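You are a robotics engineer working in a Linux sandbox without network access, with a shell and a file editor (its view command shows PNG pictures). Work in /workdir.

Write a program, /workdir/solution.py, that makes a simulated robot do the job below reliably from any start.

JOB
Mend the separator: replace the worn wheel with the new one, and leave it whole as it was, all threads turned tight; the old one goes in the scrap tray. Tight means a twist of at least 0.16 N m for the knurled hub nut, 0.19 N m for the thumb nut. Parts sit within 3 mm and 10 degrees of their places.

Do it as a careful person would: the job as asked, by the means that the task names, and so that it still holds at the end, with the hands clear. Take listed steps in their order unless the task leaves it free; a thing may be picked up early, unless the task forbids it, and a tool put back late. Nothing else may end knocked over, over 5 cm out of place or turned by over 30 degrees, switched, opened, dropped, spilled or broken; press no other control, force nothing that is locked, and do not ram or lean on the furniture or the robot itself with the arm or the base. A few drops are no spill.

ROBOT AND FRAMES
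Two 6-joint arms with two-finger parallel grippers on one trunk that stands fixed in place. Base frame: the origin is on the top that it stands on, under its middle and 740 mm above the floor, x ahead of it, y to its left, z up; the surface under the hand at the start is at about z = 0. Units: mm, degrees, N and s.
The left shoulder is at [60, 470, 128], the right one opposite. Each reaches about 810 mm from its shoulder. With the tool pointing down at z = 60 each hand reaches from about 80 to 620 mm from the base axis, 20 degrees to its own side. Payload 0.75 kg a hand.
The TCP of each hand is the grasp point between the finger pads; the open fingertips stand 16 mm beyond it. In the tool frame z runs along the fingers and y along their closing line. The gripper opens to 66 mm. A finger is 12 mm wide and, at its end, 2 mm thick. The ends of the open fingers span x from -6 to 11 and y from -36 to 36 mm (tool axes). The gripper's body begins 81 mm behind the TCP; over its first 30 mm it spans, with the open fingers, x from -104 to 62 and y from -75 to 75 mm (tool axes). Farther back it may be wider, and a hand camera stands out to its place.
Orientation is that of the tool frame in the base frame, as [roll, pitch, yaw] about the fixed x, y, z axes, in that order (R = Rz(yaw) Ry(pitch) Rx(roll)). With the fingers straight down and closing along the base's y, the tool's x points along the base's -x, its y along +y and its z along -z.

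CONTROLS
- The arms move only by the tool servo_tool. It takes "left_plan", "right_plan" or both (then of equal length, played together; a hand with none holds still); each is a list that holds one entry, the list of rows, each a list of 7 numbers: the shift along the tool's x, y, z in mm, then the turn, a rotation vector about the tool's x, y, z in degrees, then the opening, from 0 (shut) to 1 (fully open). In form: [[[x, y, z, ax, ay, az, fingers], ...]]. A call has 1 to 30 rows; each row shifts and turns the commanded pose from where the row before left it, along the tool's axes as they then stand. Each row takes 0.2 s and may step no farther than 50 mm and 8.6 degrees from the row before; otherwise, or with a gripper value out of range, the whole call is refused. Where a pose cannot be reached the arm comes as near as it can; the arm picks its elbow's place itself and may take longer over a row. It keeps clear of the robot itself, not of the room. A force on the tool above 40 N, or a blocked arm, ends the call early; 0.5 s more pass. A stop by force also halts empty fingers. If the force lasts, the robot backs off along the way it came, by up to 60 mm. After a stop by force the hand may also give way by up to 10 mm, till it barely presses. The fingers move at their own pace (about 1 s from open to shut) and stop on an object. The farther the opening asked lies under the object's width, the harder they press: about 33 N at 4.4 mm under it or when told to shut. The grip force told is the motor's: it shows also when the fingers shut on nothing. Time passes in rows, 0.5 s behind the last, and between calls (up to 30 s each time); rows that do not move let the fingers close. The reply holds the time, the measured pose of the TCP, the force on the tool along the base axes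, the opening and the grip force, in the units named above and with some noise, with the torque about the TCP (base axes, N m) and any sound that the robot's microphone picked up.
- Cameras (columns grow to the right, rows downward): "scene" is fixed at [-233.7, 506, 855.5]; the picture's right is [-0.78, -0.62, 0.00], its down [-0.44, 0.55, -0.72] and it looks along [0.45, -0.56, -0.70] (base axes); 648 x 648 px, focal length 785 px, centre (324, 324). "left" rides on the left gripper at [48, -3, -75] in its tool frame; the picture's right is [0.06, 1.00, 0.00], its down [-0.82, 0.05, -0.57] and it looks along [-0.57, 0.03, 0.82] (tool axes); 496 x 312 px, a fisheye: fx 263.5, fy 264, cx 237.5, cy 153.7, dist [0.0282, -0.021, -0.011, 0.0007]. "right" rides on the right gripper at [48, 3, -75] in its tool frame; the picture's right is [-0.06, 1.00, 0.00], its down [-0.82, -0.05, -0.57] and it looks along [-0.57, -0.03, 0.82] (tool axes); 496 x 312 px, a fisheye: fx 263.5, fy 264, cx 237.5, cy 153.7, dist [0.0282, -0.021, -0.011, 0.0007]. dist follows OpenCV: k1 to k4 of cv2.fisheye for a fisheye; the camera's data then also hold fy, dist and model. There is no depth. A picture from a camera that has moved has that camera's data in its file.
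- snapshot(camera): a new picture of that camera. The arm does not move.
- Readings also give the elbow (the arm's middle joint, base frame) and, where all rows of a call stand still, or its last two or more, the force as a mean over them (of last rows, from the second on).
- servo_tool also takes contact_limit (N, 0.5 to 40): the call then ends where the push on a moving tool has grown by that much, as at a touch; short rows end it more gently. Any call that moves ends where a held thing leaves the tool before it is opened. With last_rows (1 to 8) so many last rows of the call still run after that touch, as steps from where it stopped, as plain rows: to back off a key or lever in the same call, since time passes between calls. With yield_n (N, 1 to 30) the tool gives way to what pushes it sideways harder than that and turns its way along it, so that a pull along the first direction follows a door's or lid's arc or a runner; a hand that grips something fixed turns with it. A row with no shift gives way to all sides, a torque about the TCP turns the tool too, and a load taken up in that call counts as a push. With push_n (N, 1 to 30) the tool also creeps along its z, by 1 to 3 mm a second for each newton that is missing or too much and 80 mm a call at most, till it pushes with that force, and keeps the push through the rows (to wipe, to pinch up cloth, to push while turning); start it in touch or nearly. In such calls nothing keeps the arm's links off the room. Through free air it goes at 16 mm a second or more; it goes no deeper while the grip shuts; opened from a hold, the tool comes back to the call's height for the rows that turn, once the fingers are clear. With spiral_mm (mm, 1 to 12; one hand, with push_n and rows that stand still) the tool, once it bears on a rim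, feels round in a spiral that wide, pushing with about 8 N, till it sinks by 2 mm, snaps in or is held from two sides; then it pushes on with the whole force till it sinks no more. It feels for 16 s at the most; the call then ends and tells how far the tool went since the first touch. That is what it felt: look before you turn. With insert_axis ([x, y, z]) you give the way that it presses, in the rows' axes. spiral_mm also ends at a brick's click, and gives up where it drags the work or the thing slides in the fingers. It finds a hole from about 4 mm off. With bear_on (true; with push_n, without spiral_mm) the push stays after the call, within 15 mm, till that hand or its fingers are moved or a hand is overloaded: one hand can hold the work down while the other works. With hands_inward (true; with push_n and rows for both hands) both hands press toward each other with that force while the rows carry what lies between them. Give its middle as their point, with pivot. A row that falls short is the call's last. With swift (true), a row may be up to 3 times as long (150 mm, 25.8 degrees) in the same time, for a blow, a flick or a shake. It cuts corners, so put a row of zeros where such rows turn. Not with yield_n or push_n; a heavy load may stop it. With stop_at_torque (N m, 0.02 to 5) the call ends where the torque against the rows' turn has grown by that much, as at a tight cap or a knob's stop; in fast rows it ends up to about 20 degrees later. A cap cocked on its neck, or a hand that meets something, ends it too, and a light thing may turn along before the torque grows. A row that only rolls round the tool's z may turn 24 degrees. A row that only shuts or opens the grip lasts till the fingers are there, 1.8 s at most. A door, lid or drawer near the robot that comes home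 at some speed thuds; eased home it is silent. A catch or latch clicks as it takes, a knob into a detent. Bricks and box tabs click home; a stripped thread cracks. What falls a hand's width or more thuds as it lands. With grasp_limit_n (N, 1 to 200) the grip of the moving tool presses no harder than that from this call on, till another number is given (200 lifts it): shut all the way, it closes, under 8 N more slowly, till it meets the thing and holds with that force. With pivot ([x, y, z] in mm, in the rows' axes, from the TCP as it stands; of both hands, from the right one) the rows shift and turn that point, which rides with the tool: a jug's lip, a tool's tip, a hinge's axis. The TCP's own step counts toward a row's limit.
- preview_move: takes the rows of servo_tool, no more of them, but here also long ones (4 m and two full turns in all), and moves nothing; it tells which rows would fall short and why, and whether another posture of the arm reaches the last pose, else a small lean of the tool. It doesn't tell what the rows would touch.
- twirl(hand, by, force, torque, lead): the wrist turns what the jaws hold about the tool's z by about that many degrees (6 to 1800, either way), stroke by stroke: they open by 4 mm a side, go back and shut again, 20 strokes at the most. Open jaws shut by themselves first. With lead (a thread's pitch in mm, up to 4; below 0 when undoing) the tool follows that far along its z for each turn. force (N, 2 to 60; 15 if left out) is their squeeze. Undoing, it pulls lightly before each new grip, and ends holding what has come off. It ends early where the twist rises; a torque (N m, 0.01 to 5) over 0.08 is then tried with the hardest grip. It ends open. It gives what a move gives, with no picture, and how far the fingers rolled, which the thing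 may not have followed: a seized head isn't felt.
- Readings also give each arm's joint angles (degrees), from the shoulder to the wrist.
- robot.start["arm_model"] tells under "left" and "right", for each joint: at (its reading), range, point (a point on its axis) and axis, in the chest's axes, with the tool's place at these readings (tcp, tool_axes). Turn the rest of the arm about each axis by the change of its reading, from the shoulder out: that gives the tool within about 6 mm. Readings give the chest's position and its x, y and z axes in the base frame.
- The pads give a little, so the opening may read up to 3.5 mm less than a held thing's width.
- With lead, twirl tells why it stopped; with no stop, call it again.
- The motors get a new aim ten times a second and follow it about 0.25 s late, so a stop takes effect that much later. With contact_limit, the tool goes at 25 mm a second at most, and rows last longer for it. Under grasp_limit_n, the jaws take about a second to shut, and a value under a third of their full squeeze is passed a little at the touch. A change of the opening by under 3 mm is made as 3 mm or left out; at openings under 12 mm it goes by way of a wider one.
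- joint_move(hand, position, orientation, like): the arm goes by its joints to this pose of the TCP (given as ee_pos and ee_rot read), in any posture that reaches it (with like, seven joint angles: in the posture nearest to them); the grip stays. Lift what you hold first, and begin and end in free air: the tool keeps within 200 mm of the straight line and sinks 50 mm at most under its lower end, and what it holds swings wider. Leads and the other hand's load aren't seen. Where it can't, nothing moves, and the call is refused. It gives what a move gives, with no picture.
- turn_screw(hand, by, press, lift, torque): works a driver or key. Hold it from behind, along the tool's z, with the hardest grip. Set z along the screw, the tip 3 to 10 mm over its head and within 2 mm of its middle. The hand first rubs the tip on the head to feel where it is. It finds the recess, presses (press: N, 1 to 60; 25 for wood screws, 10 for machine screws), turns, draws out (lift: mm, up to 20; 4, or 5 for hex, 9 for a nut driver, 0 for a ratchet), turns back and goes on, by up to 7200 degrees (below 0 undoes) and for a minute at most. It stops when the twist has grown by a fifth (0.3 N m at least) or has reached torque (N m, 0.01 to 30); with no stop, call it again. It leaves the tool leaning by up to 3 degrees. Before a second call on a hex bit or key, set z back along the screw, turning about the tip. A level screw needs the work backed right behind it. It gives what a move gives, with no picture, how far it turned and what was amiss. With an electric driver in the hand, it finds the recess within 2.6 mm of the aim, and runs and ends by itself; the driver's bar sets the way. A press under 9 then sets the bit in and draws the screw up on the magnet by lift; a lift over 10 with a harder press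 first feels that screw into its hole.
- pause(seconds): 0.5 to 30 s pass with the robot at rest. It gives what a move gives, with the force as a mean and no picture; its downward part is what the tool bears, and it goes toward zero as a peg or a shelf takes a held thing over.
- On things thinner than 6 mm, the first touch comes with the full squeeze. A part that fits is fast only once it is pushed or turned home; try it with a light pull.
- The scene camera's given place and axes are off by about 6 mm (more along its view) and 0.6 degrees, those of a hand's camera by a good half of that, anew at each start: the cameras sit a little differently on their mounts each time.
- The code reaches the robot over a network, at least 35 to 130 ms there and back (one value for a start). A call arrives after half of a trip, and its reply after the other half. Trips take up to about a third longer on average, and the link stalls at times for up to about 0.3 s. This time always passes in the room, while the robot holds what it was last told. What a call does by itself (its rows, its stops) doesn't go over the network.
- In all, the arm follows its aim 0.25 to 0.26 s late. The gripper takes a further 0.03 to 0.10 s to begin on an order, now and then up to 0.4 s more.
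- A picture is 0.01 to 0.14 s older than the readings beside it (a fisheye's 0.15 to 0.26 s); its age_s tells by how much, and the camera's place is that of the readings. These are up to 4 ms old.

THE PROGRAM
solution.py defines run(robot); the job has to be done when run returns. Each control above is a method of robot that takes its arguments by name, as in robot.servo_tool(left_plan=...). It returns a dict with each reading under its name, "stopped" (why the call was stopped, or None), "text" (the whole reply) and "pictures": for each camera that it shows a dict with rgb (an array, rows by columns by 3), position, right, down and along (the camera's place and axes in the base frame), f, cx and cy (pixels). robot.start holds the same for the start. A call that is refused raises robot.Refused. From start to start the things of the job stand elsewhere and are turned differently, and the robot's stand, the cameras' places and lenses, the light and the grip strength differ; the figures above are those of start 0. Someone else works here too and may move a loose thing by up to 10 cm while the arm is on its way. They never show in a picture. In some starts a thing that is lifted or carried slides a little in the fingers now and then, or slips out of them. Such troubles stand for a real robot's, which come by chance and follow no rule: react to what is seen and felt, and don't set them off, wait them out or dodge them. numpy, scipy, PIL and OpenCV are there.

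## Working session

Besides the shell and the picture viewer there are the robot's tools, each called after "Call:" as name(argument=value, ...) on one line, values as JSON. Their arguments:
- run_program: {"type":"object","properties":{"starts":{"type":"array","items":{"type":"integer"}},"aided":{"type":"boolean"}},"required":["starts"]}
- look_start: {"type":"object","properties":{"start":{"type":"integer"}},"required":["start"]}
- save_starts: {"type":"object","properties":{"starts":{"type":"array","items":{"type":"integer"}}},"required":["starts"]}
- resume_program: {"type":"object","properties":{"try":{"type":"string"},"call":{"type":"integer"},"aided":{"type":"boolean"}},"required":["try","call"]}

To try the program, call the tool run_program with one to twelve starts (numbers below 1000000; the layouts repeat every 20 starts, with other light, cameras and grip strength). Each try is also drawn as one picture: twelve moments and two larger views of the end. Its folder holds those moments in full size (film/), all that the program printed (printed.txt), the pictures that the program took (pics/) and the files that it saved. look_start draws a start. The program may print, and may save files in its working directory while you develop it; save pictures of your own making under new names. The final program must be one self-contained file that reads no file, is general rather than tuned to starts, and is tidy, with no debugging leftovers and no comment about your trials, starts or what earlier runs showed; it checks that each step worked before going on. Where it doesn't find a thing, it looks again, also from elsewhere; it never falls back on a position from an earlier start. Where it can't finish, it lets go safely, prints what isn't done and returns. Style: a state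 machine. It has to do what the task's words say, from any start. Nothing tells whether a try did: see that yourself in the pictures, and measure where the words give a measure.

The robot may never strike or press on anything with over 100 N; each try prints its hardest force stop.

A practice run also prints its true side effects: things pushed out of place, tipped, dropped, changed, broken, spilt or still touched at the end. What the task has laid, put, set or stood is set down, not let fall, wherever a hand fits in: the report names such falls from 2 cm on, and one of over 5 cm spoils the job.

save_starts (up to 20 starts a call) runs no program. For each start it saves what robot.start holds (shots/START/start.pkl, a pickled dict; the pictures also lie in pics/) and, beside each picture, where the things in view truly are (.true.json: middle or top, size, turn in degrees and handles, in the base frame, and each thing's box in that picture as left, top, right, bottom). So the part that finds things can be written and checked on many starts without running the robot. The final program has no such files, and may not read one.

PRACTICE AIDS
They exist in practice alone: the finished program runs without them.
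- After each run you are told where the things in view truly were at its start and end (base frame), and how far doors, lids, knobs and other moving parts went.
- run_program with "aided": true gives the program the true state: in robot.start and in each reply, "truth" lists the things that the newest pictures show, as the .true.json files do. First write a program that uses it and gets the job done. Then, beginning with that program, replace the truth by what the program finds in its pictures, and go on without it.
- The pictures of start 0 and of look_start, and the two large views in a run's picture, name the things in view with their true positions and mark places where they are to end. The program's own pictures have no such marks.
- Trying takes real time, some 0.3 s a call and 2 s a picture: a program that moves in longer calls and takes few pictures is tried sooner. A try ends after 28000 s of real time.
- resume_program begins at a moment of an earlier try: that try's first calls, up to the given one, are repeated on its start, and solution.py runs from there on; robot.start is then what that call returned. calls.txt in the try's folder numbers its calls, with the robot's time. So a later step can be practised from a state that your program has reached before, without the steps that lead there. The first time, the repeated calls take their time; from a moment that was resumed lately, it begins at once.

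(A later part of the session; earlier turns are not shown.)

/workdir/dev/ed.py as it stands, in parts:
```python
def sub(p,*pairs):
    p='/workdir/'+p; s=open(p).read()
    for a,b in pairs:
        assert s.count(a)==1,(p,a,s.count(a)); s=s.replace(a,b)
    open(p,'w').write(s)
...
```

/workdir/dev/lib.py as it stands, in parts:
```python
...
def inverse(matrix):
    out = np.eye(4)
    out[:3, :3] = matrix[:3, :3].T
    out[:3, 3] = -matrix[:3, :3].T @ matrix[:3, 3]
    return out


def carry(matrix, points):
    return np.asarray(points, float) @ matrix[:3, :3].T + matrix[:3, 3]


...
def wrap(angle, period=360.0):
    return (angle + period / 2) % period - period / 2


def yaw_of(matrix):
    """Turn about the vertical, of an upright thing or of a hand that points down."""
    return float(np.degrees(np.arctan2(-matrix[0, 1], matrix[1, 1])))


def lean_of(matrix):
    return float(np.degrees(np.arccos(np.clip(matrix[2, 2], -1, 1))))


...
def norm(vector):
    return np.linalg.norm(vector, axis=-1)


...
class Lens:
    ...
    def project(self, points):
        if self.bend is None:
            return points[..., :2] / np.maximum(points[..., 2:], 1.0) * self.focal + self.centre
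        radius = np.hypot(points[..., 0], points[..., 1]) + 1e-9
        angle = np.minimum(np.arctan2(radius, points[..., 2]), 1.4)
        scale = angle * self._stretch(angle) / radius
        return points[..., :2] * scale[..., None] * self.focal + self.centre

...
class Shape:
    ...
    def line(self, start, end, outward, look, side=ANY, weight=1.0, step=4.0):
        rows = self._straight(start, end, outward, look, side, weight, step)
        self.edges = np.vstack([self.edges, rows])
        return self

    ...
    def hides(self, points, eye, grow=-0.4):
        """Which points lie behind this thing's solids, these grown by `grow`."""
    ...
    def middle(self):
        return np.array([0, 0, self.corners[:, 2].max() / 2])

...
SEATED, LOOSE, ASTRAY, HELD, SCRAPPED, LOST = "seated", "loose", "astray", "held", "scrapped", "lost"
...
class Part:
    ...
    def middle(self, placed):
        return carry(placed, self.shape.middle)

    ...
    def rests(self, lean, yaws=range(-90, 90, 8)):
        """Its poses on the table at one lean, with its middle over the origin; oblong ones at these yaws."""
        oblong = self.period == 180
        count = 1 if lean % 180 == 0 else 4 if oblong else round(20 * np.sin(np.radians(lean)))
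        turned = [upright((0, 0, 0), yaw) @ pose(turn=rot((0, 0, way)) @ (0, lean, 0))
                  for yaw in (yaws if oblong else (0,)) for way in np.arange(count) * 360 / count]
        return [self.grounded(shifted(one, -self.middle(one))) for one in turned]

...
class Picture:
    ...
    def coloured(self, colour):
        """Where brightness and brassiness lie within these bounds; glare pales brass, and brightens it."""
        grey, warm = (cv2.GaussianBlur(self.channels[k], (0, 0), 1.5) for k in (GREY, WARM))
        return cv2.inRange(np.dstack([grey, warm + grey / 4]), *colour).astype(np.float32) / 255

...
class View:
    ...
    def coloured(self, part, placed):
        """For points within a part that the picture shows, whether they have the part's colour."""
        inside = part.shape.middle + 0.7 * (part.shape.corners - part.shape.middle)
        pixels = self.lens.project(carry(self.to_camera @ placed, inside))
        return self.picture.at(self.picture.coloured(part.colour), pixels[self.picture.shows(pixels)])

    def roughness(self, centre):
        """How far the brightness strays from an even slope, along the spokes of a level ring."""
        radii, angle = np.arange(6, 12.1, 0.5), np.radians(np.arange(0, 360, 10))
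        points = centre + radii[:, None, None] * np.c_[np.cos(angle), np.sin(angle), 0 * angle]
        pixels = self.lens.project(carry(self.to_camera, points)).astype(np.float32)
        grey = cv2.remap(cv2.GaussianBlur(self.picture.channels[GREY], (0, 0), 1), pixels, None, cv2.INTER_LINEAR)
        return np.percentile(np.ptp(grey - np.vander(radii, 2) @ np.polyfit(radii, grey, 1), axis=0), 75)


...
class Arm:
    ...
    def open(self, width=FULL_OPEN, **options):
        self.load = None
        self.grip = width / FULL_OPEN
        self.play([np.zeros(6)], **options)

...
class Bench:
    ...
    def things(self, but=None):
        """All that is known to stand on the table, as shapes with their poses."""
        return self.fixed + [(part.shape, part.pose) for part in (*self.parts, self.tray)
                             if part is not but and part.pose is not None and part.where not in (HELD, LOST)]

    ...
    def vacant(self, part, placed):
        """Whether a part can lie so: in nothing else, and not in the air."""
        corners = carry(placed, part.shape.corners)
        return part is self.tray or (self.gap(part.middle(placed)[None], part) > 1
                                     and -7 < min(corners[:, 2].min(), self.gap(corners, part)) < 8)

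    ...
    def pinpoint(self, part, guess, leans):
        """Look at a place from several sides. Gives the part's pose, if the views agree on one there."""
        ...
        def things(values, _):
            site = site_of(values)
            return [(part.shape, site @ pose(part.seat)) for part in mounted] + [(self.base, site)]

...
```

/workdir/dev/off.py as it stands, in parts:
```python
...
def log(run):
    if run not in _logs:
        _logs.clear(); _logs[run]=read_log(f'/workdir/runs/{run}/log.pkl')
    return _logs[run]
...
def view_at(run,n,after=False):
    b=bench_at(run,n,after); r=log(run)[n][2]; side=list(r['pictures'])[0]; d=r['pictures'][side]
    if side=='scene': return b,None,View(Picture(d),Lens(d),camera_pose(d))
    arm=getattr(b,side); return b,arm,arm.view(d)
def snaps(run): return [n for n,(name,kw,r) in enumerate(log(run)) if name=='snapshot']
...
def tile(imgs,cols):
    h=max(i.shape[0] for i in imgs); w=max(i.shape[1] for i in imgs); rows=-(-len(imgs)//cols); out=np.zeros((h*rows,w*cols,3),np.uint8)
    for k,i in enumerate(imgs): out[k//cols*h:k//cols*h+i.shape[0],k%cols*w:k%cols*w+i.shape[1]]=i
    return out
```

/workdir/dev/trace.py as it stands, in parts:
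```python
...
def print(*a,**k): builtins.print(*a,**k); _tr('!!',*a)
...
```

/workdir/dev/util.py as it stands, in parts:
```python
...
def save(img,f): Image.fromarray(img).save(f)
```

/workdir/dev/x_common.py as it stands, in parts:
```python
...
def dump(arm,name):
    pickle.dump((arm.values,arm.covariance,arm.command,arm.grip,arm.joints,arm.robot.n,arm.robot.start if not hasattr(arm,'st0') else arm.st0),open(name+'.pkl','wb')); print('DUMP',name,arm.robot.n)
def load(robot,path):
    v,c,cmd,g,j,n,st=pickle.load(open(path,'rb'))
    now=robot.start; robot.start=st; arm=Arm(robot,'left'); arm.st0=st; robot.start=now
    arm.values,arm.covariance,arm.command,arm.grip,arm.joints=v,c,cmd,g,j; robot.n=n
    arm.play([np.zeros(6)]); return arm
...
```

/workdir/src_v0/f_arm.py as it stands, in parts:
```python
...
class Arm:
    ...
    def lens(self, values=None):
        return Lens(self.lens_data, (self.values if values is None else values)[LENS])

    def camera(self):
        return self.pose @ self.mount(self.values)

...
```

```bash
cd /workdir && cat /tmp/t2.py; dev/py /tmp/t2.py 018_start80 225 234; dev/py /tmp/t2.py 018_start80 345 361;  grep -A8 "== put_on .new wheel" runs/018_start80/trace.txt | grep settle
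```

```text
from off import *
run=sys.argv[1]; L=log(run); a0,a1=int(sys.argv[2]),int(sys.argv[3])
for n in range(a0,a1+1):
    name,kw,r=L[n]
    if 'left_ee_pos' in r:
        b=bench_at(run,n); a=b.left; rows=np.array(kw.get('left_plan',[[[0]*7]])[0])
        print(n,r['t'],name,len(rows),rows[:,:6].sum(0).round(1),round(rows[-1,6]*66,1),{k:v for k,v in kw.items() if 'plan' not in k},'tcp',a.place.round(1),'tilt',tilt_of(a.pose).round(1),'w',round(a.wrist(a.pose)),'F',r['left_wrist_force'],'M',r['left_moment'],'op',r['left_opening'],r['left_joint angles'],(r['stopped'] or '')[:60],[l for l in r['text'].split('\n') if 'hardest' in l or 'heard' in l])
225 471.8 servo_tool 26 [112.7  79.5 -82.2  -1.5  -1.6 -88.1] 0.0 {} tcp [284.8  60.5 142.3] tilt [ 1.6 -0.7 -0. ] w 1 F [-0.1, -0.8, -1.7] M [-0.01, 0.01, -0.01] op 28.5 [60.3, 21.6, 0.0, 76.4, 3.7, 80.0, 0.2]  []
227 473.4 servo_tool 3 [ 1.  -0.9 17.2 -0.4  1.7  0.3] 0.0 {} tcp [284.4  60.7 125.9] tilt [1.3 0.9 0. ] w 1 F [0.3, 0.0, -1.3] M [0.01, 0.03, -0.02] op 28.5 [60.5, 23.3, 0.0, 76.9, 3.4, 79.4, 0.2]  []
228 474.4 servo_tool 2 [ 0.9 -2.8  1.   0.8  0.2  0.7] 0.0 {} tcp [281.9  60.  123.5] tilt [1.9 1.2 0. ] w 1 F [0.3, -0.3, -0.7] M [0.0, -0.02, 0.03] op 28.5 [60.5, 23.5, 0.0, 77.1, 4.1, 79.5, -0.5]  []
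229 475.4 servo_tool 2 [-3.2  1.1 -6.  -0.4 -0.6 -0.4] 0.0 {} tcp [282.3  62.5 123.6] tilt [1.5 1.8 0. ] w 1 F [-0.9, 2.5, -3.9] M [-0.03, -0.01, -0.02] op 28.5 [60.5, 23.5, 0.0, 77.0, 3.7, 80.1, -0.3]  []
230 476.4 servo_tool 2 [-2.8 -1.5 -2.   0.4 -0.7 -0.3] 0.0 {} tcp [283.1  59.9 125.6] tilt [1.6 1.2 0. ] w 2 F [-1.1, 1.8, -2.9] M [0.03, -0.01, -0.05] op 28.5 [60.5, 23.5, 0.0, 76.7, 3.8, 79.8, 0.2]  []
231 479.8 servo_tool 14 [0. 0. 0. 0. 0. 0.] 0.0 {'push_n': 6} tcp [285.3  54.5 120.2] tilt [ 1.6 -0.5 -0. ] w 2 F [0.3, 0.0, 3.1] M [0.04, -0.02, -0.02] op 27.5 [60.6, 23.6, 0.0, 77.4, 3.8, 77.2, 0.2]  []
232 481.0 servo_tool 4 [0. 0. 6. 0. 0. 0.] 0.0 {'contact_limit': 1.0} tcp [285.3  54.5 120.2] tilt [ 1.6 -0.5 -0. ] w 2 F [0.1, -0.3, 2.5] M [0.08, -0.02, 0.02] op 27.5 [60.6, 23.6, 0.0, 77.4, 3.8, 77.2, 0.2] stopped in row 3 (left hand): the force on the tool changed  []
233 483.4 servo_tool 9 [  4.2  -2.9 -30.7  -0.6   0.    0.8] 0.0 {} tcp [282.1  61.7 137. ] tilt [0.9 1.4 0. ] w 1 F [0.5, -0.2, -4.0] M [-0.07, -0.03, 0.01] op 27.5 [60.8, 22.8, 0.0, 75.5, 3.0, 81.8, 0.3]  []
345 704.6 servo_tool 19 [-64.1 128.3 -75.1   0.5  -1.   66.9] 0.0 {} tcp [282.   61.  145.5] tilt [ 0.  -0.4 -0. ] w 3 F [1.2, -1.0, -1.3] M [0.04, 0.0, 0.01] op 28.5 [61.3, 21.4, 0.0, 76.1, 2.1, 80.9, 2.2]  []
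347 706.2 servo_tool 3 [-3.   0.4 17.7 -0.6  1.1  1.1] 0.0 {} tcp [283.6  60.4 125.9] tilt [-0.6  1.3 -0. ] w 2 F [0.2, 1.7, -3.0] M [0.03, 0.05, 0.02] op 28.5 [61.4, 23.5, 0.0, 76.6, 1.6, 80.0, 1.8]  []
348 707.2 servo_tool 2 [-0.6 -2.1 -1.   0.6 -0.1  0.4] 0.0 {} tcp [281.4  60.6 123.5] tilt [-0.1  2.  -0. ] w 1 F [-1.0, 3.3, -3.2] M [-0.02, -0.03, 0.02] op 28.5 [61.4, 23.8, 0.0, 76.5, 2.1, 80.3, 0.9]  []
349 708.2 servo_tool 2 [-0.6  1.1 -3.5 -0.4  0.  -0.4] 0.0 {} tcp [281.6  60.1 125.4] tilt [-0.1  1.9 -0. ] w 1 F [-1.1, 2.8, -3.4] M [-0.05, 0.01, -0.03] op 28.5 [61.4, 23.8, 0.0, 76.2, 2.1, 80.6, 0.9]  []
350 709.3 servo_tool 2 [-1.3  0.7 -1.6 -0.2 -0.3 -0.4] 0.0 {} tcp [284.   59.7 128.8] tilt [-0.6  1.6 -0. ] w 1 F [-1.0, 2.1, -3.0] M [-0.02, 0.0, -0.03] op 28.5 [61.4, 23.8, 0.0, 75.5, 1.6, 81.1, 1.5]  []
351 710.3 servo_tool 2 [ 2.5 -1.5  4.6  0.5  0.5  0.5] 0.0 {} tcp [282.9  58.1 126.4] tilt [-0.2  1.3 -0. ] w 1 F [-1.1, -0.4, -2.2] M [-0.03, -0.05, 0.04] op 28.5 [61.4, 23.8, 0.0, 75.9, 2.0, 80.3, 1.1]  []
352 711.3 servo_tool 2 [-2.2  1.6 -4.6 -0.5 -0.4 -0.5] 0.0 {} tcp [283.8  59.5 129.5] tilt [-0.5  1.7 -0. ] w 1 F [-1.7, 2.5, -3.3] M [-0.05, 0.0, -0.04] op 28.5 [61.4, 23.8, 0.0, 75.3, 1.6, 81.3, 1.2]  []
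353 714.7 servo_tool 14 [0. 0. 0. 0. 0. 0.] 0.0 {'push_n': 6} tcp [285.2  56.2 121.4] tilt [-0.6  0.8 -0. ] w 1 F [-0.2, 0.5, 6.4] M [0.13, 0.11, -0.02] op 27.5 [61.5, 24.2, 0.0, 76.3, 1.5, 79.0, 1.2]  []
354 715.7 servo_tool 4 [0. 0. 6. 0. 0. 0.] 0.0 {'contact_limit': 1.0} tcp [285.1  56.3 121.4] tilt [-0.6  0.8 -0. ] w 1 F [-0.6, 0.3, -2.5] M [-0.02, -0.05, -0.01] op 27.5 [61.5, 24.2, 0.0, 76.3, 1.6, 79.0, 1.2] stopped in row 2 (left hand): the force on the tool changed  []
355 718.0 servo_tool 8 [  2.3  -1.8 -31.    0.3  -1.1  -0.3] 0.0 {} tcp [281.5  61.4 138.2] tilt [-0.4  1.9 -0. ] w 2 F [0.7, -0.4, -4.3] M [-0.02, -0.07, -0.02] op 27.5 [61.4, 23.1, 0.0, 74.8, 1.8, 82.7, 1.6]  []
357 719.6 servo_tool 3 [ 1.9  2.8 14.8  0.3 -5.6  7. ] 0.0 {} tcp [280.7  59.1 129.5] tilt [-0.3 -4.2  0. ] w -5 F [1.3, -3.9, -2.5] M [0.03, 0.01, 0.04] op 27.5 [61.5, 19.5, 0.0, 82.3, 2.3, 72.8, -5.4]  []
358 720.6 servo_tool 2 [ 0.8  3.   2.9 -0.9 -0.   0.5] 0.0 {} tcp [283.4  59.4 127.7] tilt [-1.  -4.7  0. ] w -6 F [1.6, -3.7, -2.2] M [0.0, 0.06, 0.01] op 27.5 [61.4, 19.4, 0.0, 82.8, 1.6, 71.8, -6.0]  []
359 721.7 servo_tool 2 [ 1.2 -1.3  1.1  0.4  0.2 -0.6] 0.0 {} tcp [281.7  60.6 125.6] tilt [-0.7 -4.4  0. ] w -6 F [1.5, -3.9, -2.3] M [0.04, 0.01, -0.01] op 27.5 [61.4, 19.3, 0.0, 83.2, 1.8, 71.7, -6.0]  []
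360 731.4 servo_tool 2 [0. 0. 0. 0. 0. 0.] 0.0 {'push_n': 8, 'spiral_mm': 3} tcp [281.5  60.1  79.1] tilt [-0.2 -4.5  0. ] w -6 F [-0.5, 0.8, 0.0] M [0.01, -0.06, 0.0] op 27.5 [61.3, 22.0, 0.0, 88.3, 2.4, 64.0, -6.2] stopped in row 2 (left hand): it sank and bears again, or is []
361 732.4 servo_tool 1 [0. 0. 0. 0. 0. 0.] 46.0 {'grasp_limit_n': 200} tcp [281.1  61.   79. ] tilt [-0.2 -4.2  0. ] w -6 F [-0.9, 0.4, 0.2] M [0.07, -0.01, 0.01] op 45.5 [61.3, 22.0, 0.0, 88.3, 2.5, 64.3, -6.2]  []
   settle [230] err [0.3,-0.2,-0.,-0.1,0.5,0.3]
   settle [253] err [0.2,0.7,-1.,0.1,-0.6,0.1]
   settle [259] err [0.4,-0.,0.9,-0.3,-0.1,-0.]
   settle [298] err [-0.3,0.5,-0.3,0.1,0.3,-0.1]
   settle [324] err [0.1,-0.1,-0.3,-0.3,-0.2,0.3]
   settle [352] err [0.8,0.1,2.6,0.5,0.3,-0.2]
   settle [359] err [-0.5,0.5,-0.9,0.2,-0.4,-0.3]
```

```bash
cd /workdir && cat > /tmp/v1.py <<'E'
from off import *
from PIL import Image
def crops(run,ns,P,half=30,scale=6):
    out=[]
    for n in ns:
        b,a,v=view_at(run,n); c=v.lens.project(carry(v.to_camera,P)); c=np.round(c).astype(int)
        img=(255*np.clip(v.picture.rgb/230,0,1)**.8).astype(np.uint8); img=cv2.copyMakeBorder(img,half,half,half,half,0)
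        c=np.clip(c,0,(495,311))
        out.append(cv2.resize(img[c[1]:c[1]+2*half,c[0]:c[0]+2*half],None,fx=scale,fy=scale,interpolation=cv2.INTER_CUBIC))
    return out
if __name__=='__main__':
    print([n for n in snaps('018_start79') if 340<n<360])
    A=crops('018_start79',[n for n in snaps('018_start79') if 345<n<354],(74.4,95,14),40,4)
    Image.fromarray(tile(A,4)).save('/tmp/a.png')
E
dev/py /tmp/v1.py; awk '/LOST on its side/{p=1} /== put_on/{if(p)exit} p' runs/018_start83/trace.txt | grep -v "lower\|settle" | cut -c1-260 | head -40
```

```text
[343, 347, 349, 351, 353, 355, 357, 359]
!! LOST on its side
== find [hub nut] call 356 t 772 cpu 102
   likely [359] hub nut -> ['[297.,136.6,61.4,36.,68.8]', '[150.4,191.9,14.8,51.,93.8]'] T[169.,238.]z-3y92t90  cpu 111
   pinpoint [365] hub nut [297.,136.6,61.4,36.,68.8] -> None T[169.,238.]z-3y92t90 ['0.30', '0.30', '0.37', '0.39', '0.37', '0.47', '0.28', '0.28', '0.32']  cpu 125
   pinpoint [371] hub nut [150.4,191.9,14.8,51.,93.8] -> None T[169.,238.]z-3y92t90 ['0.18', '0.19', '0.19', '0.18', '0.24', '0.29', '0.34', '0.34', '0.49', '0.48', '0.45', '0.42', '0.36', '0.36', '0.21', '0.31', '0.17', '0.19']  cpu 137
   likely [373] hub nut -> ['[320.4,16.2,74.3,25.6,87.7]', '[321.5,24.7,63.8,22.8,84.5]', '[316.4,33.,75.6,28.8,91.6]', '[181.7,230.3,13.7,-0.,85.6]'] T[169.,238.]z-3y92t90  cpu 150
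   pinpoint [379] hub nut [320.4,16.2,74.3,25.6,87.7] -> None T[169.,238.]z-3y92t90 ['0.34', '0.40', '0.49', '0.32', '0.43', '0.58', '0.44', '0.40', '0.45']  cpu 162
   pinpoint [385] hub nut [316.4,33.,75.6,28.8,91.6] -> None T[169.,238.]z-3y92t90 ['0.31', '0.27', '0.43', '0.57', '0.57', '0.44', '0.36', '0.48', '0.10']  cpu 176
   pinpoint [391] hub nut [181.7,230.3,13.7,-0.,85.6] -> [181.3,230.8,14.8,1.1,86.4] T[169.,238.]z-3y92t90 ['0.44', '0.43', '0.51', '0.42', '0.43', '0.33', '0.48', '0.41', '0.59', '0.58', '0.54', '0.47', '0.58', '0.55', '0.54', '0.56', '0.53', '0.55']  cpu 188
   note hub nut astray
== fetch [hub nut] call 391 t 927 cpu 188
   sight [394] left hub nut -> None T[169.,238.]z-3y92t90 sup 0.54 d[-0.2,0.,0.6,-0.1,4.7,2.3]
   note hub nut astray
   shut [398] tcp [161.6,230.8,22.5] w -112 op 28.3 F [0.7,1.1,-0.2] Mz 0.01 sq 33.1
== park [hub nut] call 399 t 956 cpu 190
   spot [231.5,55.1,0.,-178.8,0.] rest [231.5,55.1,0.,-178.8,0.]
   grip [402] False off [8.5,0.,19.3] at [228.1,55.,18.5,-178.9,0.5] T[229.,59.]z18y-165t176 sup 0.36 d[1.9,0.2,-0.1,0.8,3.,-0.5]
   sight [406] left hub nut -> None T[231.,59.]z0y-165t180 sup 0.60 d[2.2,-0.6,-0.7,-0.2,0.2,0.1]
   note hub nut lost
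== find [hub nut] call 406 t 972 cpu 192
   likely [408] hub nut -> ['[290.2,-22.1,13.7,60.8,88.5]', '[233.,55.,-0.2,0.,0.]', '[234.7,54.4,15.7,-0.,175.9]', '[325.9,4.3,65.5,88.2,93.7]'] T[231.,59.]z0y-165t180  cpu 214
   pinpoint [414] hub nut [290.2,-22.1,13.7,60.8,88.5] -> [281.2,-10.7,29.1,-1.4,89.4] T[231.,59.]z0y-165t180 ['0.35', '0.38', '0.43', '0.44', '0.44', '0.49', '0.43', '0.48', '0.57', '0.64', '0.48', '0.58', '0.42', '0.21', '0.30', '0.30', '0.21', '0.27']  cpu 
   note hub nut astray
== fetch [hub nut] call 414 t 1011 cpu 225
   calibrate right True [0.9,-0.5,0.4,-2.6,-0.7,0.9,-0.1,0.,-0.8,0.2,-0.1,1.4,-1.8,6.4,-0.1,-0.1,-0.2,0.1,0.,-0.6,332.8,55.8,-0.3] T[110.,135.]z0y-135t0
   sight [427] right hub nut -> None T[231.,59.]z0y-165t180 sup 0.39 d[1.8,1.8,0.7,-2.1,-3.7,4.2]
   note hub nut astray
   shut [431] tcp [267.4,-15.9,39.5] w -67 op 0.0 F [-0.9,-1.9,-0.4] Mz 0.03 sq 23.8
!! fetch: the fingers missed the hub nut
== recover [hub nut] call 431 t 1060 cpu 233
== find [hub nut] call 433 t 1064 cpu 233
   likely [436] hub nut -> ['[233.4,53.5,0.1,0.,0.]', '[322.3,-20.5,64.,-179.7,91.7]', '[278.,-19.8,64.9,-3.1,89.4]', '[233.9,54.2,15.7,0.1,175.1]'] T[231.,59.]z0y-165t180  cpu 254
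   pinpoint [442] hub nut [233.4,53.5,0.1,0.,0.] -> [232.3,55.2,-0.7,0.,0.] T[231.,59.]z0y-165t180 ['0.82', '0.79', '0.78', '0.78', '0.69', '0.64', '0.61', '0.56', '0.44', '0.53', '0.50', '0.53', '0.49', '0.48', '0.63', '0.53', '0.72', '0.50']  cpu 265
== fetch [hub nut] call 442 t 1107 cpu 265
   roughness 32.0
   sight [444] left hub nut -> [232.1,56.3,16.,-180.,180.] T[231.,59.]z0y-165t180 sup 0.74 d[-0.2,0.1,0.7,0.1,-0.2,0.]
   note hub nut astray
== fetch [hub nut] call 444 t 1122 cpu 266
   roughness 20.8
   sight [446] left hub nut -> [230.5,54.4,15.7,-180.,180.] T[231.,59.]z0y-165t180 sup 0.63 d[1.5,-0.9,-0.3,-0.1,0.1,0.]
```

View /tmp/a.png

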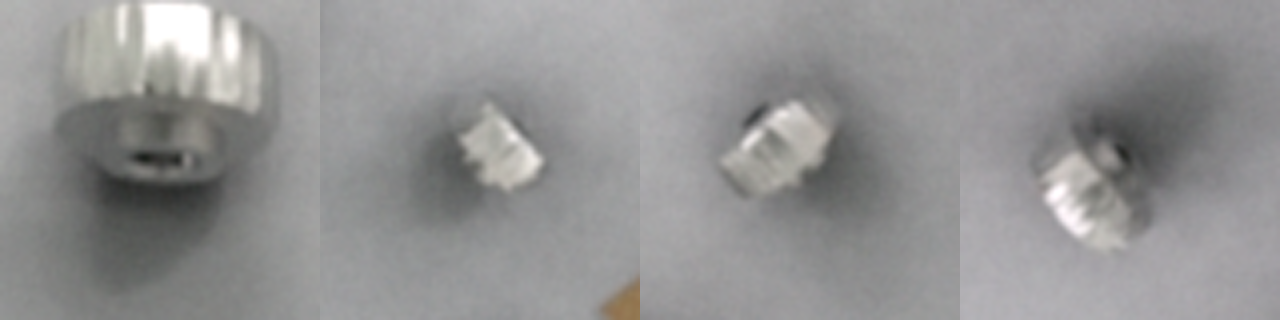

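```bash
cd /workdir
cat dev/pin_test.py; grep -c pinpoint runs/01[78]_*/trace.txt | tr '\n' ' '; grep -h "pinpoint" runs/01[78]_*/trace.txt | grep -v tray | awk '{print $3,$4}' | sort | uniq -c
```

```text
from off import *
import time
EP=[('015_start23','worn wheel',[238,240],(214.7,71.4,11),'t11'),('015_start23','worn wheel',[256,258],(214.7,71.4,11),'t11'),
('015_start27','worn wheel',[227,229],(300,108,60),'t180'),('015_start25','new wheel',[274,276],(250,90,70),'t138'),
('015_start26','left thumb nut',[536,538,542],(325,112,128),'t42'),
('015_start21','hub nut',[418,420],(372,63,70),'FALSE'),('015_start21','new wheel',[243,245],(216,51,11),'t180'),
('015_start20','spacer collar',[300,302],(184,58,12),'t90'),('015_start26','spacer collar',[289,291],(322,222,12),'t90'),
('015_start20','right thumb nut',[462,466],(197,25,8),'t180'),('014_start3','hub nut',[271,273],(284,202,8),'t0'),('014_start4','hub nut',[215,217],(208,-22,8),'t0'),
('015_start28','new wheel',[282,284],(144,-68,11),'t180'),('014_start12','new wheel',[271,273],(220,102,11),'t0')]
for run,name,ns,c,what in EP:
    V=[view_at(run,n) for n in ns]; b=V[0][0]; views=[v[2] for v in V if v[1]]
    part=[p for p in b.parts if p.name==name][0]; b.looks=lambda *a:iter(views); b.left.calibrated=b.right.calibrated=True
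    t=time.time(); c=np.array(c,float)
    L=b.likely(views[0],part,part.pose[:3,3]*(1,1,0),170,part.leans); t1=time.time()-t
    print(run,name,ns,what,c,'likely',[part.middle(P).round().tolist()+[round(lean_of(P))] for P in L[:4]],f'{t1:.1f}s')
    g=upright(c+(5,-5,0)-part.shape.middle); t=time.time()
    P=b.pinpoint(part,g,np.arange(0,part.leans[-1]+1,22.5))
    print('     pin',None if P is None else (part.middle(P).round(1),round(lean_of(P))),f'{time.time()-t:.1f}s',flush=True)
runs/017_start60/trace.txt:7 runs/017_start61/trace.txt:5 runs/017_start62/trace.txt:8 runs/017_start63/trace.txt:4 runs/017_start64/trace.txt:5 runs/017_start65/trace.txt:6 runs/017_start66/trace.txt:13 runs/017_start67/trace.txt:50 runs/017_start68/trace.txt:8 runs/017_start69/trace.txt:10 runs/017_start70/trace.txt:5 runs/017_start71/trace.txt:7 runs/018_start72/trace.txt:3 runs/018_start73/trace.txt:4 runs/018_start74/trace.txt:4 runs/018_start75/trace.txt:3 runs/018_start76/trace.txt:4 runs/018_start77/trace.txt:7 runs/018_start78/trace.txt:3 runs/018_start79/trace.txt:15 runs/018_start80/trace.txt:3 runs/018_start81/trace.txt:6 runs/018_start82/trace.txt:4 runs/018_start83/trace.txt:11      47 hub nut
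     47 left thumb
     33 new wheel
     12 right thumb
      9 spacer collar
      8 wheel guard
     13 worn wheel
```

```bash
cd /workdir && cat > dev/episodes.py <<'E'
# cache all logged pinpoint / likely episodes (with views and truth) for offline tests
from off import *
import re
def truth_at(run,n,name):
    key={'hub nut':'knurled hub nut'}.get(name,'thumb nut' if 'thumb' in name else name)
    return key
E=[]
for run in sorted(r.split('/')[1] for r in glob.glob('runs/01[789]_*')+glob.glob('runs/02*')):
    try: lines=open(f'runs/{run}/trace.txt').read().splitlines()
    except: continue
    last=0; T={}
    for i,l in enumerate(lines):
        m=re.match(r'\s+(likely|pinpoint) \[(\d+)\] ([a-z ]+?) (\[[^\]]*\] )?-> (.*)',l)
        c=re.match(r'== (\w+) .* call (\d+)',l)
        if c: last=int(c[2])
        if not m: continue
        n=int(m[2]); name=m[3]; first=last; last=n
        if 'tray' in name: continue
        tr=[(float(a),float(b),float(z),float(t)) for a,b,z,t in re.findall(r'T\[(-?[\d.]+),(-?[\d.]+)\]z(-?\d+)y-?\d+t(\d+)',l)]
        ns=[k for k in snaps(run) if first<k<=n] if m[1]=='pinpoint' else [n]
        E.append(dict(run=run,kind=m[1],n=n,ns=ns,name=name,guess=m[4] and [float(x) for x in m[4].strip()[1:-1].split(',')],out=m[5][:45],truth=tr))
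pickle.dump(E,open('dev/episodes.pkl','wb'))
for e in E:
    if e['name']=='hub nut' and e['kind']=='pinpoint': print(e['run'],e['ns'],e['guess'],e['out'][:36],e['truth'])
E
dev/py dev/episodes.py
```

```text
017_start60 [303, 305, 307] [286.4, -10.2, 73.7, -178.8, 91.3] None  ['0.29', '0.32', '0.29', '0.39 []
017_start60 [309, 311, 313] [340.4, 72.2, 59.8, 0.1, 8.3] None  ['0.30', '0.31', '0.28', '0.43 []
017_start60 [315, 317, 319] [298.7, 101.0, 74.0, -39.5, 90.9] None  ['0.25', '0.38', '0.24', '0.31 []
017_start60 [325, 327, 329, 331, 333, 335, 337, 339] [326.2, -250.1, 0.1, -0.0, 0.0] [313.,-240.3,-2.,0.,0.] T[306.,-245. [(306.0, -245.0, 0.0, 0.0)]
017_start61 [338, 340, 342] [222.2, 253.8, -0.3, 0.0, 0.0] [220.5,254.,-2.2,0.,0.] T[223.,256.] [(223.0, 256.0, 0.0, 0.0)]
017_start66 [349, 351, 353] [327.8, 102.0, 130.8, -56.6, 90.7] None T[241.,-26.]z0y81t0 ['0.28', '0 [(241.0, -26.0, 0.0, 0.0)]
017_start66 [355, 357, 359] [381.9, 62.2, 73.7, 0.5, 88.6] None T[241.,-26.]z0y81t0 ['0.36', '0 [(241.0, -26.0, 0.0, 0.0)]
017_start66 [363, 365, 367] [255.9, -20.9, -0.1, 0.0, 0.0] [255.8,-20.5,-0.4,0.,0.] T[241.,-26. [(241.0, -26.0, 0.0, 0.0)]
017_start67 [398, 400, 402] [385.1, 40.8, 73.6, -179.7, 92.7] None  ['0.30', '0.31', '0.36', '0.44 []
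017_start67 [404, 406, 408] [390.8, 31.1, 57.5, 4.9, 23.6] None  ['0.31', '0.25', '0.21', '0.45 []
017_start67 [412, 414, 416] [253.6, 103.3, -0.2, 0.0, 0.0] [253.6,103.9,-1.,0.,0.] T[249.,104.] [(249.0, 104.0, 0.0, 0.0)]
017_start68 [228, 230, 232] [212.9, -6.6, -0.7, 0.0, 0.0] [212.5,-6.6,-0.4,0.,0.] T[212.,-3.]z [(212.0, -3.0, 0.0, 0.0)]
017_start68 [369, 371, 373] [210.8, -7.3, -0.6, 0.0, 0.0] [210.6,-6.8,-0.1,0.,0.] T[210.,-3.]z [(210.0, -3.0, 0.0, 0.0)]
017_start70 [401, 403, 405] [326.9, 127.5, 73.0, 179.8, 91.4] None T[220.,108.]z0y-7t180 ['0.19',  [(220.0, 108.0, 0.0, 180.0)]
017_start70 [409, 411, 413] [221.5, 105.2, 0.0, -0.0, 0.0] [221.2,105.2,-0.8,-0.,0.] T[220.,108 [(220.0, 108.0, 0.0, 180.0)]
017_start71 [344, 346, 348] [280.2, 71.5, 65.2, 19.2, 90.1] None T[143.,-18.]z0y-92t0 ['0.22', ' [(143.0, -18.0, 0.0, 0.0)]
017_start71 [350, 352, 354] [316.9, 2.9, 74.9, -179.9, 91.9] None T[143.,-18.]z0y-92t0 ['0.38', ' [(143.0, -18.0, 0.0, 0.0)]
017_start71 [358, 360, 362] [150.1, -15.5, -0.1, 0.0, 0.0] [150.1,-15.4,-0.9,0.,0.] T[143.,-18. [(143.0, -18.0, 0.0, 0.0)]
018_start73 [338, 340, 342] [227.4, -69.7, -0.3, 0.0, 0.0] [227.9,-69.8,15.5,-0.1,174.5] T[220. [(220.0, -71.0, 0.0, 180.0)]
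018_start74 [385, 387, 389] [212.1, 16.8, 0.0, -0.0, 0.0] [212.3,16.2,16.3,-0.,176.9] T[210.,2 [(210.0, 21.0, 0.0, 180.0)]
018_start79 [351, 353] [67.6, 105.9, 12.7, -34.3, 81.0] None T[71.,98.]z-3y-136t90 ['0.44',  [(71.0, 98.0, -3.0, 90.0)]
018_start79 [355, 357, 359] [113.2, 204.5, 14.3, -43.8, 89.1] None  ['0.22', '0.23', '0.27', '0.27 []
018_start79 [363, 365, 367] [101.7, 151.8, 14.3, 45.7, 91.1] None T[71.,98.]z-3y-136t90 ['0.14',  [(71.0, 98.0, -3.0, 90.0)]
018_start79 [372, 374, 376] [336.8, 134.7, 73.7, -95.7, 92.6] None T[71.,98.]z-3y-136t90 ['0.17',  [(71.0, 98.0, -3.0, 90.0)]
018_start79 [379, 381, 383] [540.5, -43.3, 13.2, 2.3, 85.5] [515.9,-36.4,10.2,1.,58.3] T[71.,98. [(71.0, 98.0, -3.0, 90.0)]
018_start79 [400, 402, 404] [317.4, 106.2, 73.4, -4.7, 90.0] None T[71.,98.]z-3y-136t90 ['0.20',  [(71.0, 98.0, -3.0, 90.0)]
018_start79 [406, 408, 410] [323.4, -20.5, 64.9, -0.1, 83.6] None T[71.,98.]z-3y-136t90 ['0.32',  [(71.0, 98.0, -3.0, 90.0)]
018_start79 [412, 414, 416] [317.6, 105.3, 63.2, -4.2, 87.2] None T[71.,98.]z-3y-136t90 ['0.26',  [(71.0, 98.0, -3.0, 90.0)]
018_start79 [418, 420, 422] [316.3, 3.4, 130.3, -15.3, 90.4] None T[71.,98.]z-3y-136t90 ['0.28',  [(71.0, 98.0, -3.0, 90.0)]
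018_start79 [428, 430, 432] [356.9, -8.9, 64.7, -58.3, 84.7] None T[71.,98.]z-3y-136t90 ['0.23',  [(71.0, 98.0, -3.0, 90.0)]
018_start79 [] [-79.5, -98.7, 14.0, 4.3, 88.2] None T[71.,98.]z-3y-136t90 []  cpu 3 [(71.0, 98.0, -3.0, 90.0)]
018_start79 [436, 438] [382.8, -9.9, 14.0, -1.5, 88.9] None T[71.,98.]z-3y-136t90 ['0.10',  [(71.0, 98.0, -3.0, 90.0)]
018_start79 [442, 444, 446] [283.0, 51.1, 64.1, 1.1, 87.6] [277.7,69.5,52.6,0.7,86.9] T[71.,98. [(71.0, 98.0, -3.0, 90.0)]
018_start80 [444, 446, 448] [164.9, 223.2, -0.1, 0.0, 0.0] [165.1,223.3,15.8,0.,178.4] T[164.,2 [(164.0, 222.0, 0.0, 180.0)]
018_start81 [328, 330, 332] [316.0, 108.8, 72.7, 1.2, 88.3] None T[81.,146.]z0y-53t0 ['0.19', '0 [(81.0, 146.0, 0.0, 0.0)]
018_start81 [334, 336, 338] [75.6, 142.8, -0.3, 0.0, 0.0] [75.8,142.4,-0.6,-0.7,0.] T[81.,146. [(81.0, 146.0, 0.0, 0.0)]
018_start82 [370, 372, 374] [217.0, 103.4, 13.8, 32.9, 88.2] None T[167.,257.]z-5y91t90 ['0.40',  [(167.0, 257.0, -5.0, 90.0)]
018_start82 [376, 378, 380] [170.1, 259.3, 16.3, 0.1, 173.1] [174.5,255.1,14.,-0.8,89.] T[167.,25 [(167.0, 257.0, -5.0, 90.0)]
018_start83 [330, 332, 334] [295.3, -21.6, 13.8, 76.0, 88.4] None T[212.,21.]z-1y-169t169 ['0.31' [(212.0, 21.0, -1.0, 169.0)]
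018_start83 [336, 338, 340] [212.4, 15.9, -0.4, 0.0, 0.0] [212.7,15.9,16.4,0.,177.2] T[212.,21 [(212.0, 21.0, -1.0, 169.0)]
018_start83 [361, 363, 365] [297.0, 136.6, 61.4, 36.0, 68.8] None T[169.,238.]z-3y92t90 ['0.30',  [(169.0, 238.0, -3.0, 90.0)]
018_start83 [367, 369, 371] [150.4, 191.9, 14.8, 51.0, 93.8] None T[169.,238.]z-3y92t90 ['0.18',  [(169.0, 238.0, -3.0, 90.0)]
018_start83 [375, 377, 379] [320.4, 16.2, 74.3, 25.6, 87.7] None T[169.,238.]z-3y92t90 ['0.34',  [(169.0, 238.0, -3.0, 90.0)]
018_start83 [381, 383, 385] [316.4, 33.0, 75.6, 28.8, 91.6] None T[169.,238.]z-3y92t90 ['0.31',  [(169.0, 238.0, -3.0, 90.0)]
018_start83 [387, 389, 391] [181.7, 230.3, 13.7, -0.0, 85.6] [181.3,230.8,14.8,1.1,86.4] T[169.,2 [(169.0, 238.0, -3.0, 90.0)]
018_start83 [410, 412, 414] [290.2, -22.1, 13.7, 60.8, 88.5] [281.2,-10.7,29.1,-1.4,89.4] T[231., [(231.0, 59.0, 0.0, 180.0)]
018_start83 [438, 440, 442] [233.4, 53.5, 0.1, 0.0, 0.0] [232.3,55.2,-0.7,0.,0.] T[231.,59.]z [(231.0, 59.0, 0.0, 180.0)]
```

```bash
cd /workdir && dev/py - <<'E'
from ed import *
sub('src/e_vision.py',
('''    def roughness(self, centre):''','''    def crowded(self, part, placed, others):
        """The share of a part's corners that the picture shows before, or behind, other things."""
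        eye = self.camera[:3, 3]
        way = carry(placed, part.shape.corners) - eye
        ends = eye + way * np.minimum(eye[2] / np.maximum(-way[:, 2:], 1), 9)
        return np.any([shape.hides(carry(inverse(where), ends), carry(inverse(where), eye), 3)
                       for shape, where in others], axis=0).mean()

    def roughness(self, centre):'''))
E
python3 dev/build.py lib; cat > /tmp/e1.py <<'E'
from off import *
import lib
E=[e for e in pickle.load(open('dev/episodes.pkl','rb')) if e['kind']=='pinpoint' and e['ns']]
E=[e for e in E if not(e['run']=='017_start67' and e['n']>700)]
part_=int(sys.argv[1])
for e in E[:len(E)//2] if part_==0 else E[len(E)//2:]:
    V=[view_at(e['run'],n) for n in e['ns'][-3:]]; b=V[0][0]; views=[v[2] for v in V if v[1]]; arm=V[-1][1]
    part=[p for p in b.parts if p.name==e['name']][0]; part.where=LOST; b.looks=lambda *a:iter(views); b.left.calibrated=b.right.calibrated=True
    g=e['guess']; G=None
    for R in part.rests(g[4] if g[4]>3 else 0,[g[3]]):
        if G is None or abs(wrap(yaw_of(R)-g[3]))<abs(wrap(yaw_of(G)-g[3])): G=R
    G=G.copy(); G[:3,3]=g[:3]
    rec=[]; m=b.measure
    def mm(*a):
        o=m(*a); rec.append(o); return o
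    b.measure=mm
    b.pinpoint(part,G,np.arange(0,part.leans[-1]+1,22.5) if 'wheel' not in part.name or e['n']>60 else (0,))
    rows=[]
    for s,P in rec:
        col=np.concatenate([v.coloured(part,P) for v in views])
        if col.sum()>.35*len(col) and b.vacant(part,P): rows.append((s,P))
    if not rows: continue
    s,P=max(rows,key=lambda r:r[0]); cr=[v.crowded(part,P,b.things(part)) for v in views]
    d=min([norm(part.middle(P)[:2]-t[:2]) for t in e['truth']] or [999])
    print('TRUE ' if d<22 else 'false',e['run'],e['n'],e['name'],part.middle(P).round(),f'lean {lean_of(P):.0f} sup {s:.2f} crowd',np.round(cr,2),flush=True)
E
(timeout 2000 dev/py /tmp/e1.py 0 > /tmp/e0.txt 2>&1 & timeout 2000 dev/py /tmp/e1.py 1 > /tmp/e1.txt 2>&1; wait); cat /tmp/e0.txt /tmp/e1.txt | awk '$1=="TRUE" || $0 ~ /sup 0.(4[5-9]|[5-9])/ || $0 ~ /rror/' | sort | cut -c1-150
```

```text
AttributeError: 'NoneType' object has no attribute 'copy'
TRUE  017_start60 23 new wheel [165. -36.  10.] lean 0 sup 0.91 crowd [0. 0. 0.]
TRUE  017_start60 339 hub nut [ 314. -252.    6.] lean 9 sup 0.90 crowd [0. 0. 0.]
TRUE  017_start60 588 left thumb nut [271. 105. 124.] lean 1 sup 0.99 crowd [1. 1. 1.]
TRUE  017_start61 23 new wheel [100.  -1.   9.] lean 0 sup 0.77 crowd [0. 0. 0.]
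TRUE  017_start61 300 spacer collar [228.   4.  13.] lean 45 sup 0.65 crowd [0.08 0.04 0.25]
TRUE  017_start61 342 hub nut [220. 254.   6.] lean 0 sup 0.85 crowd [0. 0. 0.]
TRUE  017_start61 424 wheel guard [246.  47.  27.] lean 50 sup 0.96 crowd [0.23 0.15 0.1 ]
TRUE  017_start62 22 new wheel [146.   3.   9.] lean 0 sup 0.85 crowd [0. 0. 0.]
TRUE  017_start62 222 spacer collar [249. 159.   8.] lean 0 sup 0.82 crowd [0. 0. 0.]
TRUE  017_start62 242 spacer collar [207. 213.   7.] lean 0 sup 0.84 crowd [0. 0. 0.]
TRUE  017_start62 268 worn wheel [227.  -8.  10.] lean 179 sup 0.75 crowd [0.02 0.04 0.04]
TRUE  017_start69 501 right thumb nut [114. -82.  10.] lean 178 sup 0.99 crowd [0. 0. 0.]
TRUE  017_start70 294 new wheel [118. 178.  10.] lean 180 sup 0.81 crowd [0. 0. 0.]
TRUE  017_start70 34 new wheel [ 334. -132.    8.] lean 0 sup 0.94 crowd [0. 0. 0.]
TRUE  017_start70 413 hub nut [219. 104.   8.] lean 0 sup 0.83 crowd [0. 0. 0.]
TRUE  017_start71 288 new wheel [240.  32.  11.] lean 0 sup 0.85 crowd [0.   0.   0.04]
TRUE  017_start71 34 new wheel [ 384. -141.    9.] lean 0 sup 0.90 crowd [0. 0. 0.]
TRUE  017_start71 362 hub nut [150. -15.   7.] lean 0 sup 0.92 crowd [0. 0. 0.]
TRUE  017_start71 546 left thumb nut [330. 105. 127.] lean 43 sup 0.96 crowd [1. 1. 1.]
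TRUE  018_start72 23 new wheel [ 303. -109.   11.] lean 0 sup 0.92 crowd [0. 0. 0.]
TRUE  018_start72 437 right thumb nut [163. 109.   7.] lean 0 sup 1.00 crowd [0. 0. 0.]
TRUE  018_start73 342 hub nut [229. -70.   8.] lean 177 sup 0.83 crowd [0. 0. 0.]
TRUE  018_start73 35 new wheel [ 374. -119.    8.] lean 0 sup 0.93 crowd [0. 0. 0.]
TRUE  018_start73 506 right thumb nut [177. 300.   8.] lean 0 sup 1.00 crowd [0. 0. 0.]
TRUE  018_start74 23 new wheel [ 286. -125.    9.] lean 0 sup 0.91 crowd [0. 0. 0.]
TRUE  018_start74 315 spacer collar [152. 259.   7.] lean 0 sup 0.81 crowd [0. 0. 0.]
TRUE  018_start74 389 hub nut [211.  16.  10.] lean 0 sup 0.75 crowd [0. 0. 0.]
TRUE  018_start75 174 wheel guard [ 81. 273.  11.] lean 0 sup 1.00 crowd [0. 0. 0.]
TRUE  018_start75 23 new wheel [247. 206.   9.] lean 0 sup 0.92 crowd [0. 0. 0.]
TRUE  018_start76 23 new wheel [164. -89.  10.] lean 0 sup 0.94 crowd [0. 0. 0.]
TRUE  018_start76 238 new wheel [121. -47.  10.] lean 0 sup 0.93 crowd [0. 0. 0.]
TRUE  018_start76 571 left thumb nut [175.  67.  11.] lean 36 sup 0.91 crowd [0.25 0.04 0.96]
TRUE  018_start77 35 new wheel [ 339. -145.    9.] lean 0 sup 0.90 crowd [0. 0. 0.]
TRUE  018_start78 23 new wheel [183.  66.   8.] lean 0 sup 0.84 crowd [0. 0. 0.]
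TRUE  018_start78 275 spacer collar [257. 138.   7.] lean 0 sup 0.82 crowd [0. 0. 0.]
TRUE  018_start79 34 new wheel [ 369. -129.    7.] lean 0 sup 0.92 crowd [0. 0. 0.]
TRUE  018_start79 353 hub nut [ 69. 100.  16.] lean 81 sup 0.66 crowd [0. 0.]
TRUE  018_start80 22 new wheel [163. -37.  10.] lean 0 sup 0.89 crowd [0. 0. 0.]
TRUE  018_start80 448 hub nut [162. 223.   8.] lean 0 sup 0.82 crowd [0. 0. 0.]
TRUE  018_start81 165 wheel guard [189. 175.  10.] lean 0 sup 1.00 crowd [0. 0. 0.]
TRUE  018_start81 21 new wheel [98. -1. 10.] lean 0 sup 0.90 crowd [0. 0.]
TRUE  018_start81 338 hub nut [ 76. 142.   7.] lean 0 sup 0.85 crowd [0. 0. 0.]
TRUE  018_start81 39 new wheel [118.  13.   9.] lean 0 sup 0.85 crowd [0. 0. 0.]
TRUE  018_start82 22 new wheel [145.   4.   9.] lean 0 sup 0.83 crowd [0. 0. 0.]
TRUE  018_start82 380 hub nut [166. 255.  15.] lean 89 sup 0.64 crowd [0. 0. 0.]
TRUE  018_start83 22 new wheel [166.  55.   8.] lean 0 sup 0.83 crowd [0. 0. 0.]
TRUE  018_start83 340 hub nut [212.  17.   7.] lean 0 sup 0.80 crowd [0. 0. 0.]
TRUE  018_start83 371 hub nut [175. 222.  15.] lean 21 sup 0.51 crowd [0. 0. 0.]
TRUE  018_start83 391 hub nut [173. 231.  15.] lean 86 sup 0.58 crowd [0. 0. 0.]
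TRUE  018_start83 442 hub nut [232.  55.   7.] lean 0 sup 0.82 crowd [0. 0. 0.]
false 017_start60 307 hub nut [284.   4.  62.] lean 91 sup 0.47 crowd [0.96 1.   1.  ]
false 017_start60 313 hub nut [336.  82.  58.] lean 88 sup 0.52 crowd [0.58 0.85 0.85]
false 017_start71 348 hub nut [290.  81.  60.] lean 88 sup 0.62 crowd [1.   1.   0.75]
false 017_start71 354 hub nut [297.  37.  64.] lean 97 sup 0.51 crowd [1. 1. 1.]
false 018_start79 367 hub nut [126. 152.  18.] lean 109 sup 0.55 crowd [0.75 0.75 1.  ]
false 018_start79 383 hub nut [521. -26.  13.] lean 59 sup 0.68 crowd [0.71 0.25 0.71]
false 018_start79 410 hub nut [332. -18.  63.] lean 107 sup 0.50 crowd [0.31 0.77 0.88]
false 018_start79 432 hub nut [349. -16.  56.] lean 105 sup 0.47 crowd [0.29 0.29 0.81]
false 018_start79 438 hub nut [368. -16.  14.] lean 87 sup 0.47 crowd [0.75 0.92]
false 018_start79 446 hub nut [286.  69.  53.] lean 87 sup 0.57 crowd [1.   1.   0.94]
false 018_start83 334 hub nut [274.  -7.  19.] lean 105 sup 0.59 crowd [0.83 0.67 0.6 ]
false 018_start83 414 hub nut [274.  -4.  15.] lean 107 sup 0.47 crowd [0.88 0.75 0.65]
```

```bash
cd /workdir && cat > /tmp/v2.py <<'E'
from off import *
from PIL import Image
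run='018_start77'; out=[]
S=snaps(run); L=log(run)
ns=[n for n in S if 246<n<300]
V=[(n,view_at(run,n)) for n in ns]
pick=[]
for n,(b,a,v) in V: pick.append((n,a and a.side,v.camera[:3,3].round(),a and round(yaw_of(a.pose))))
print(pick)
sel=[v for n,(b,a,v) in V if a is None][:1]+[v for n,(b,a,v) in V if a and a.side=='left' and v.camera[1,3]>200][:4]+[v for n,(b,a,v) in V if a and a.side=='right'][:1]
for v in sel:
    xs=np.arange(1000,-300,-3.); ys=np.arange(1100,-1000,-3.); X,Y=np.meshgrid(xs,ys,indexing='ij'); P=carry(v.to_camera,np.stack([X,Y,0*X],-1))
    px=v.lens.project(P).astype(np.float32); px[P[...,2]<.17*norm(P)]=-9; img=cv2.remap(v.picture.rgb,px,None,cv2.INTER_LINEAR); img=(255*np.clip(img/230,0,1)**.8).astype(np.uint8)
    for x in range(-200,1001,200): cv2.line(img,(0,(1000-x)//3),(700,(1000-x)//3),(255,0,0) if x==0 else (0,160,255),1)
    for y in range(-800,1001,200): cv2.line(img,((1100-y)//3,0),((1100-y)//3,440),(255,0,0) if y==0 else (0,160,255),1)
    out.append(img)
Image.fromarray(tile(out,2)).save('/tmp/a.png')
E
dev/py /tmp/v2.py
```

```text
[(249, 'left', array([234., 151., 295.]), 0), (251, 'left', array([309., 233., 291.]), -90), (253, 'left', array([152.,  55., 237.]), 0), (255, 'left', array([224., 138., 239.]), -90), (257, 'left', array([308.,  63., 237.]), -180), (260, None, array([-370.,  752.,  892.]), None), (262, 'left', array([129.,  72., 231.]), 1), (264, 'left', array([200., 155., 233.]), -89), (266, 'left', array([284.,  82., 234.]), -180), (269, 'left', array([282., 246., 292.]), 0), (271, 'left', array([185., 246., 293.]), 1), (273, 'left', array([ 80., 247., 290.]), 0), (275, 'left', array([-12., 244., 286.]), 0), (277, 'left', array([275.,  24., 289.]), 0), (279, 'left', array([178.,  14., 287.]), 0), (281, 'left', array([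 79.,  15., 290.]), 0), (283, 'left', array([ 63.,  98., 293.]), -90), (286, 'right', array([ 274., -198.,  296.]), 0), (288, 'right', array([ 173., -197.,  300.]), 0), (290, 'right', array([  73., -197.,  299.]), 0), (292, 'right', array([ -18., -191.,  295.]), 0), (296, 'left', array([243., 150., 290.]), 0), (298, 'left', array([309., 233., 292.]), -89)]
```

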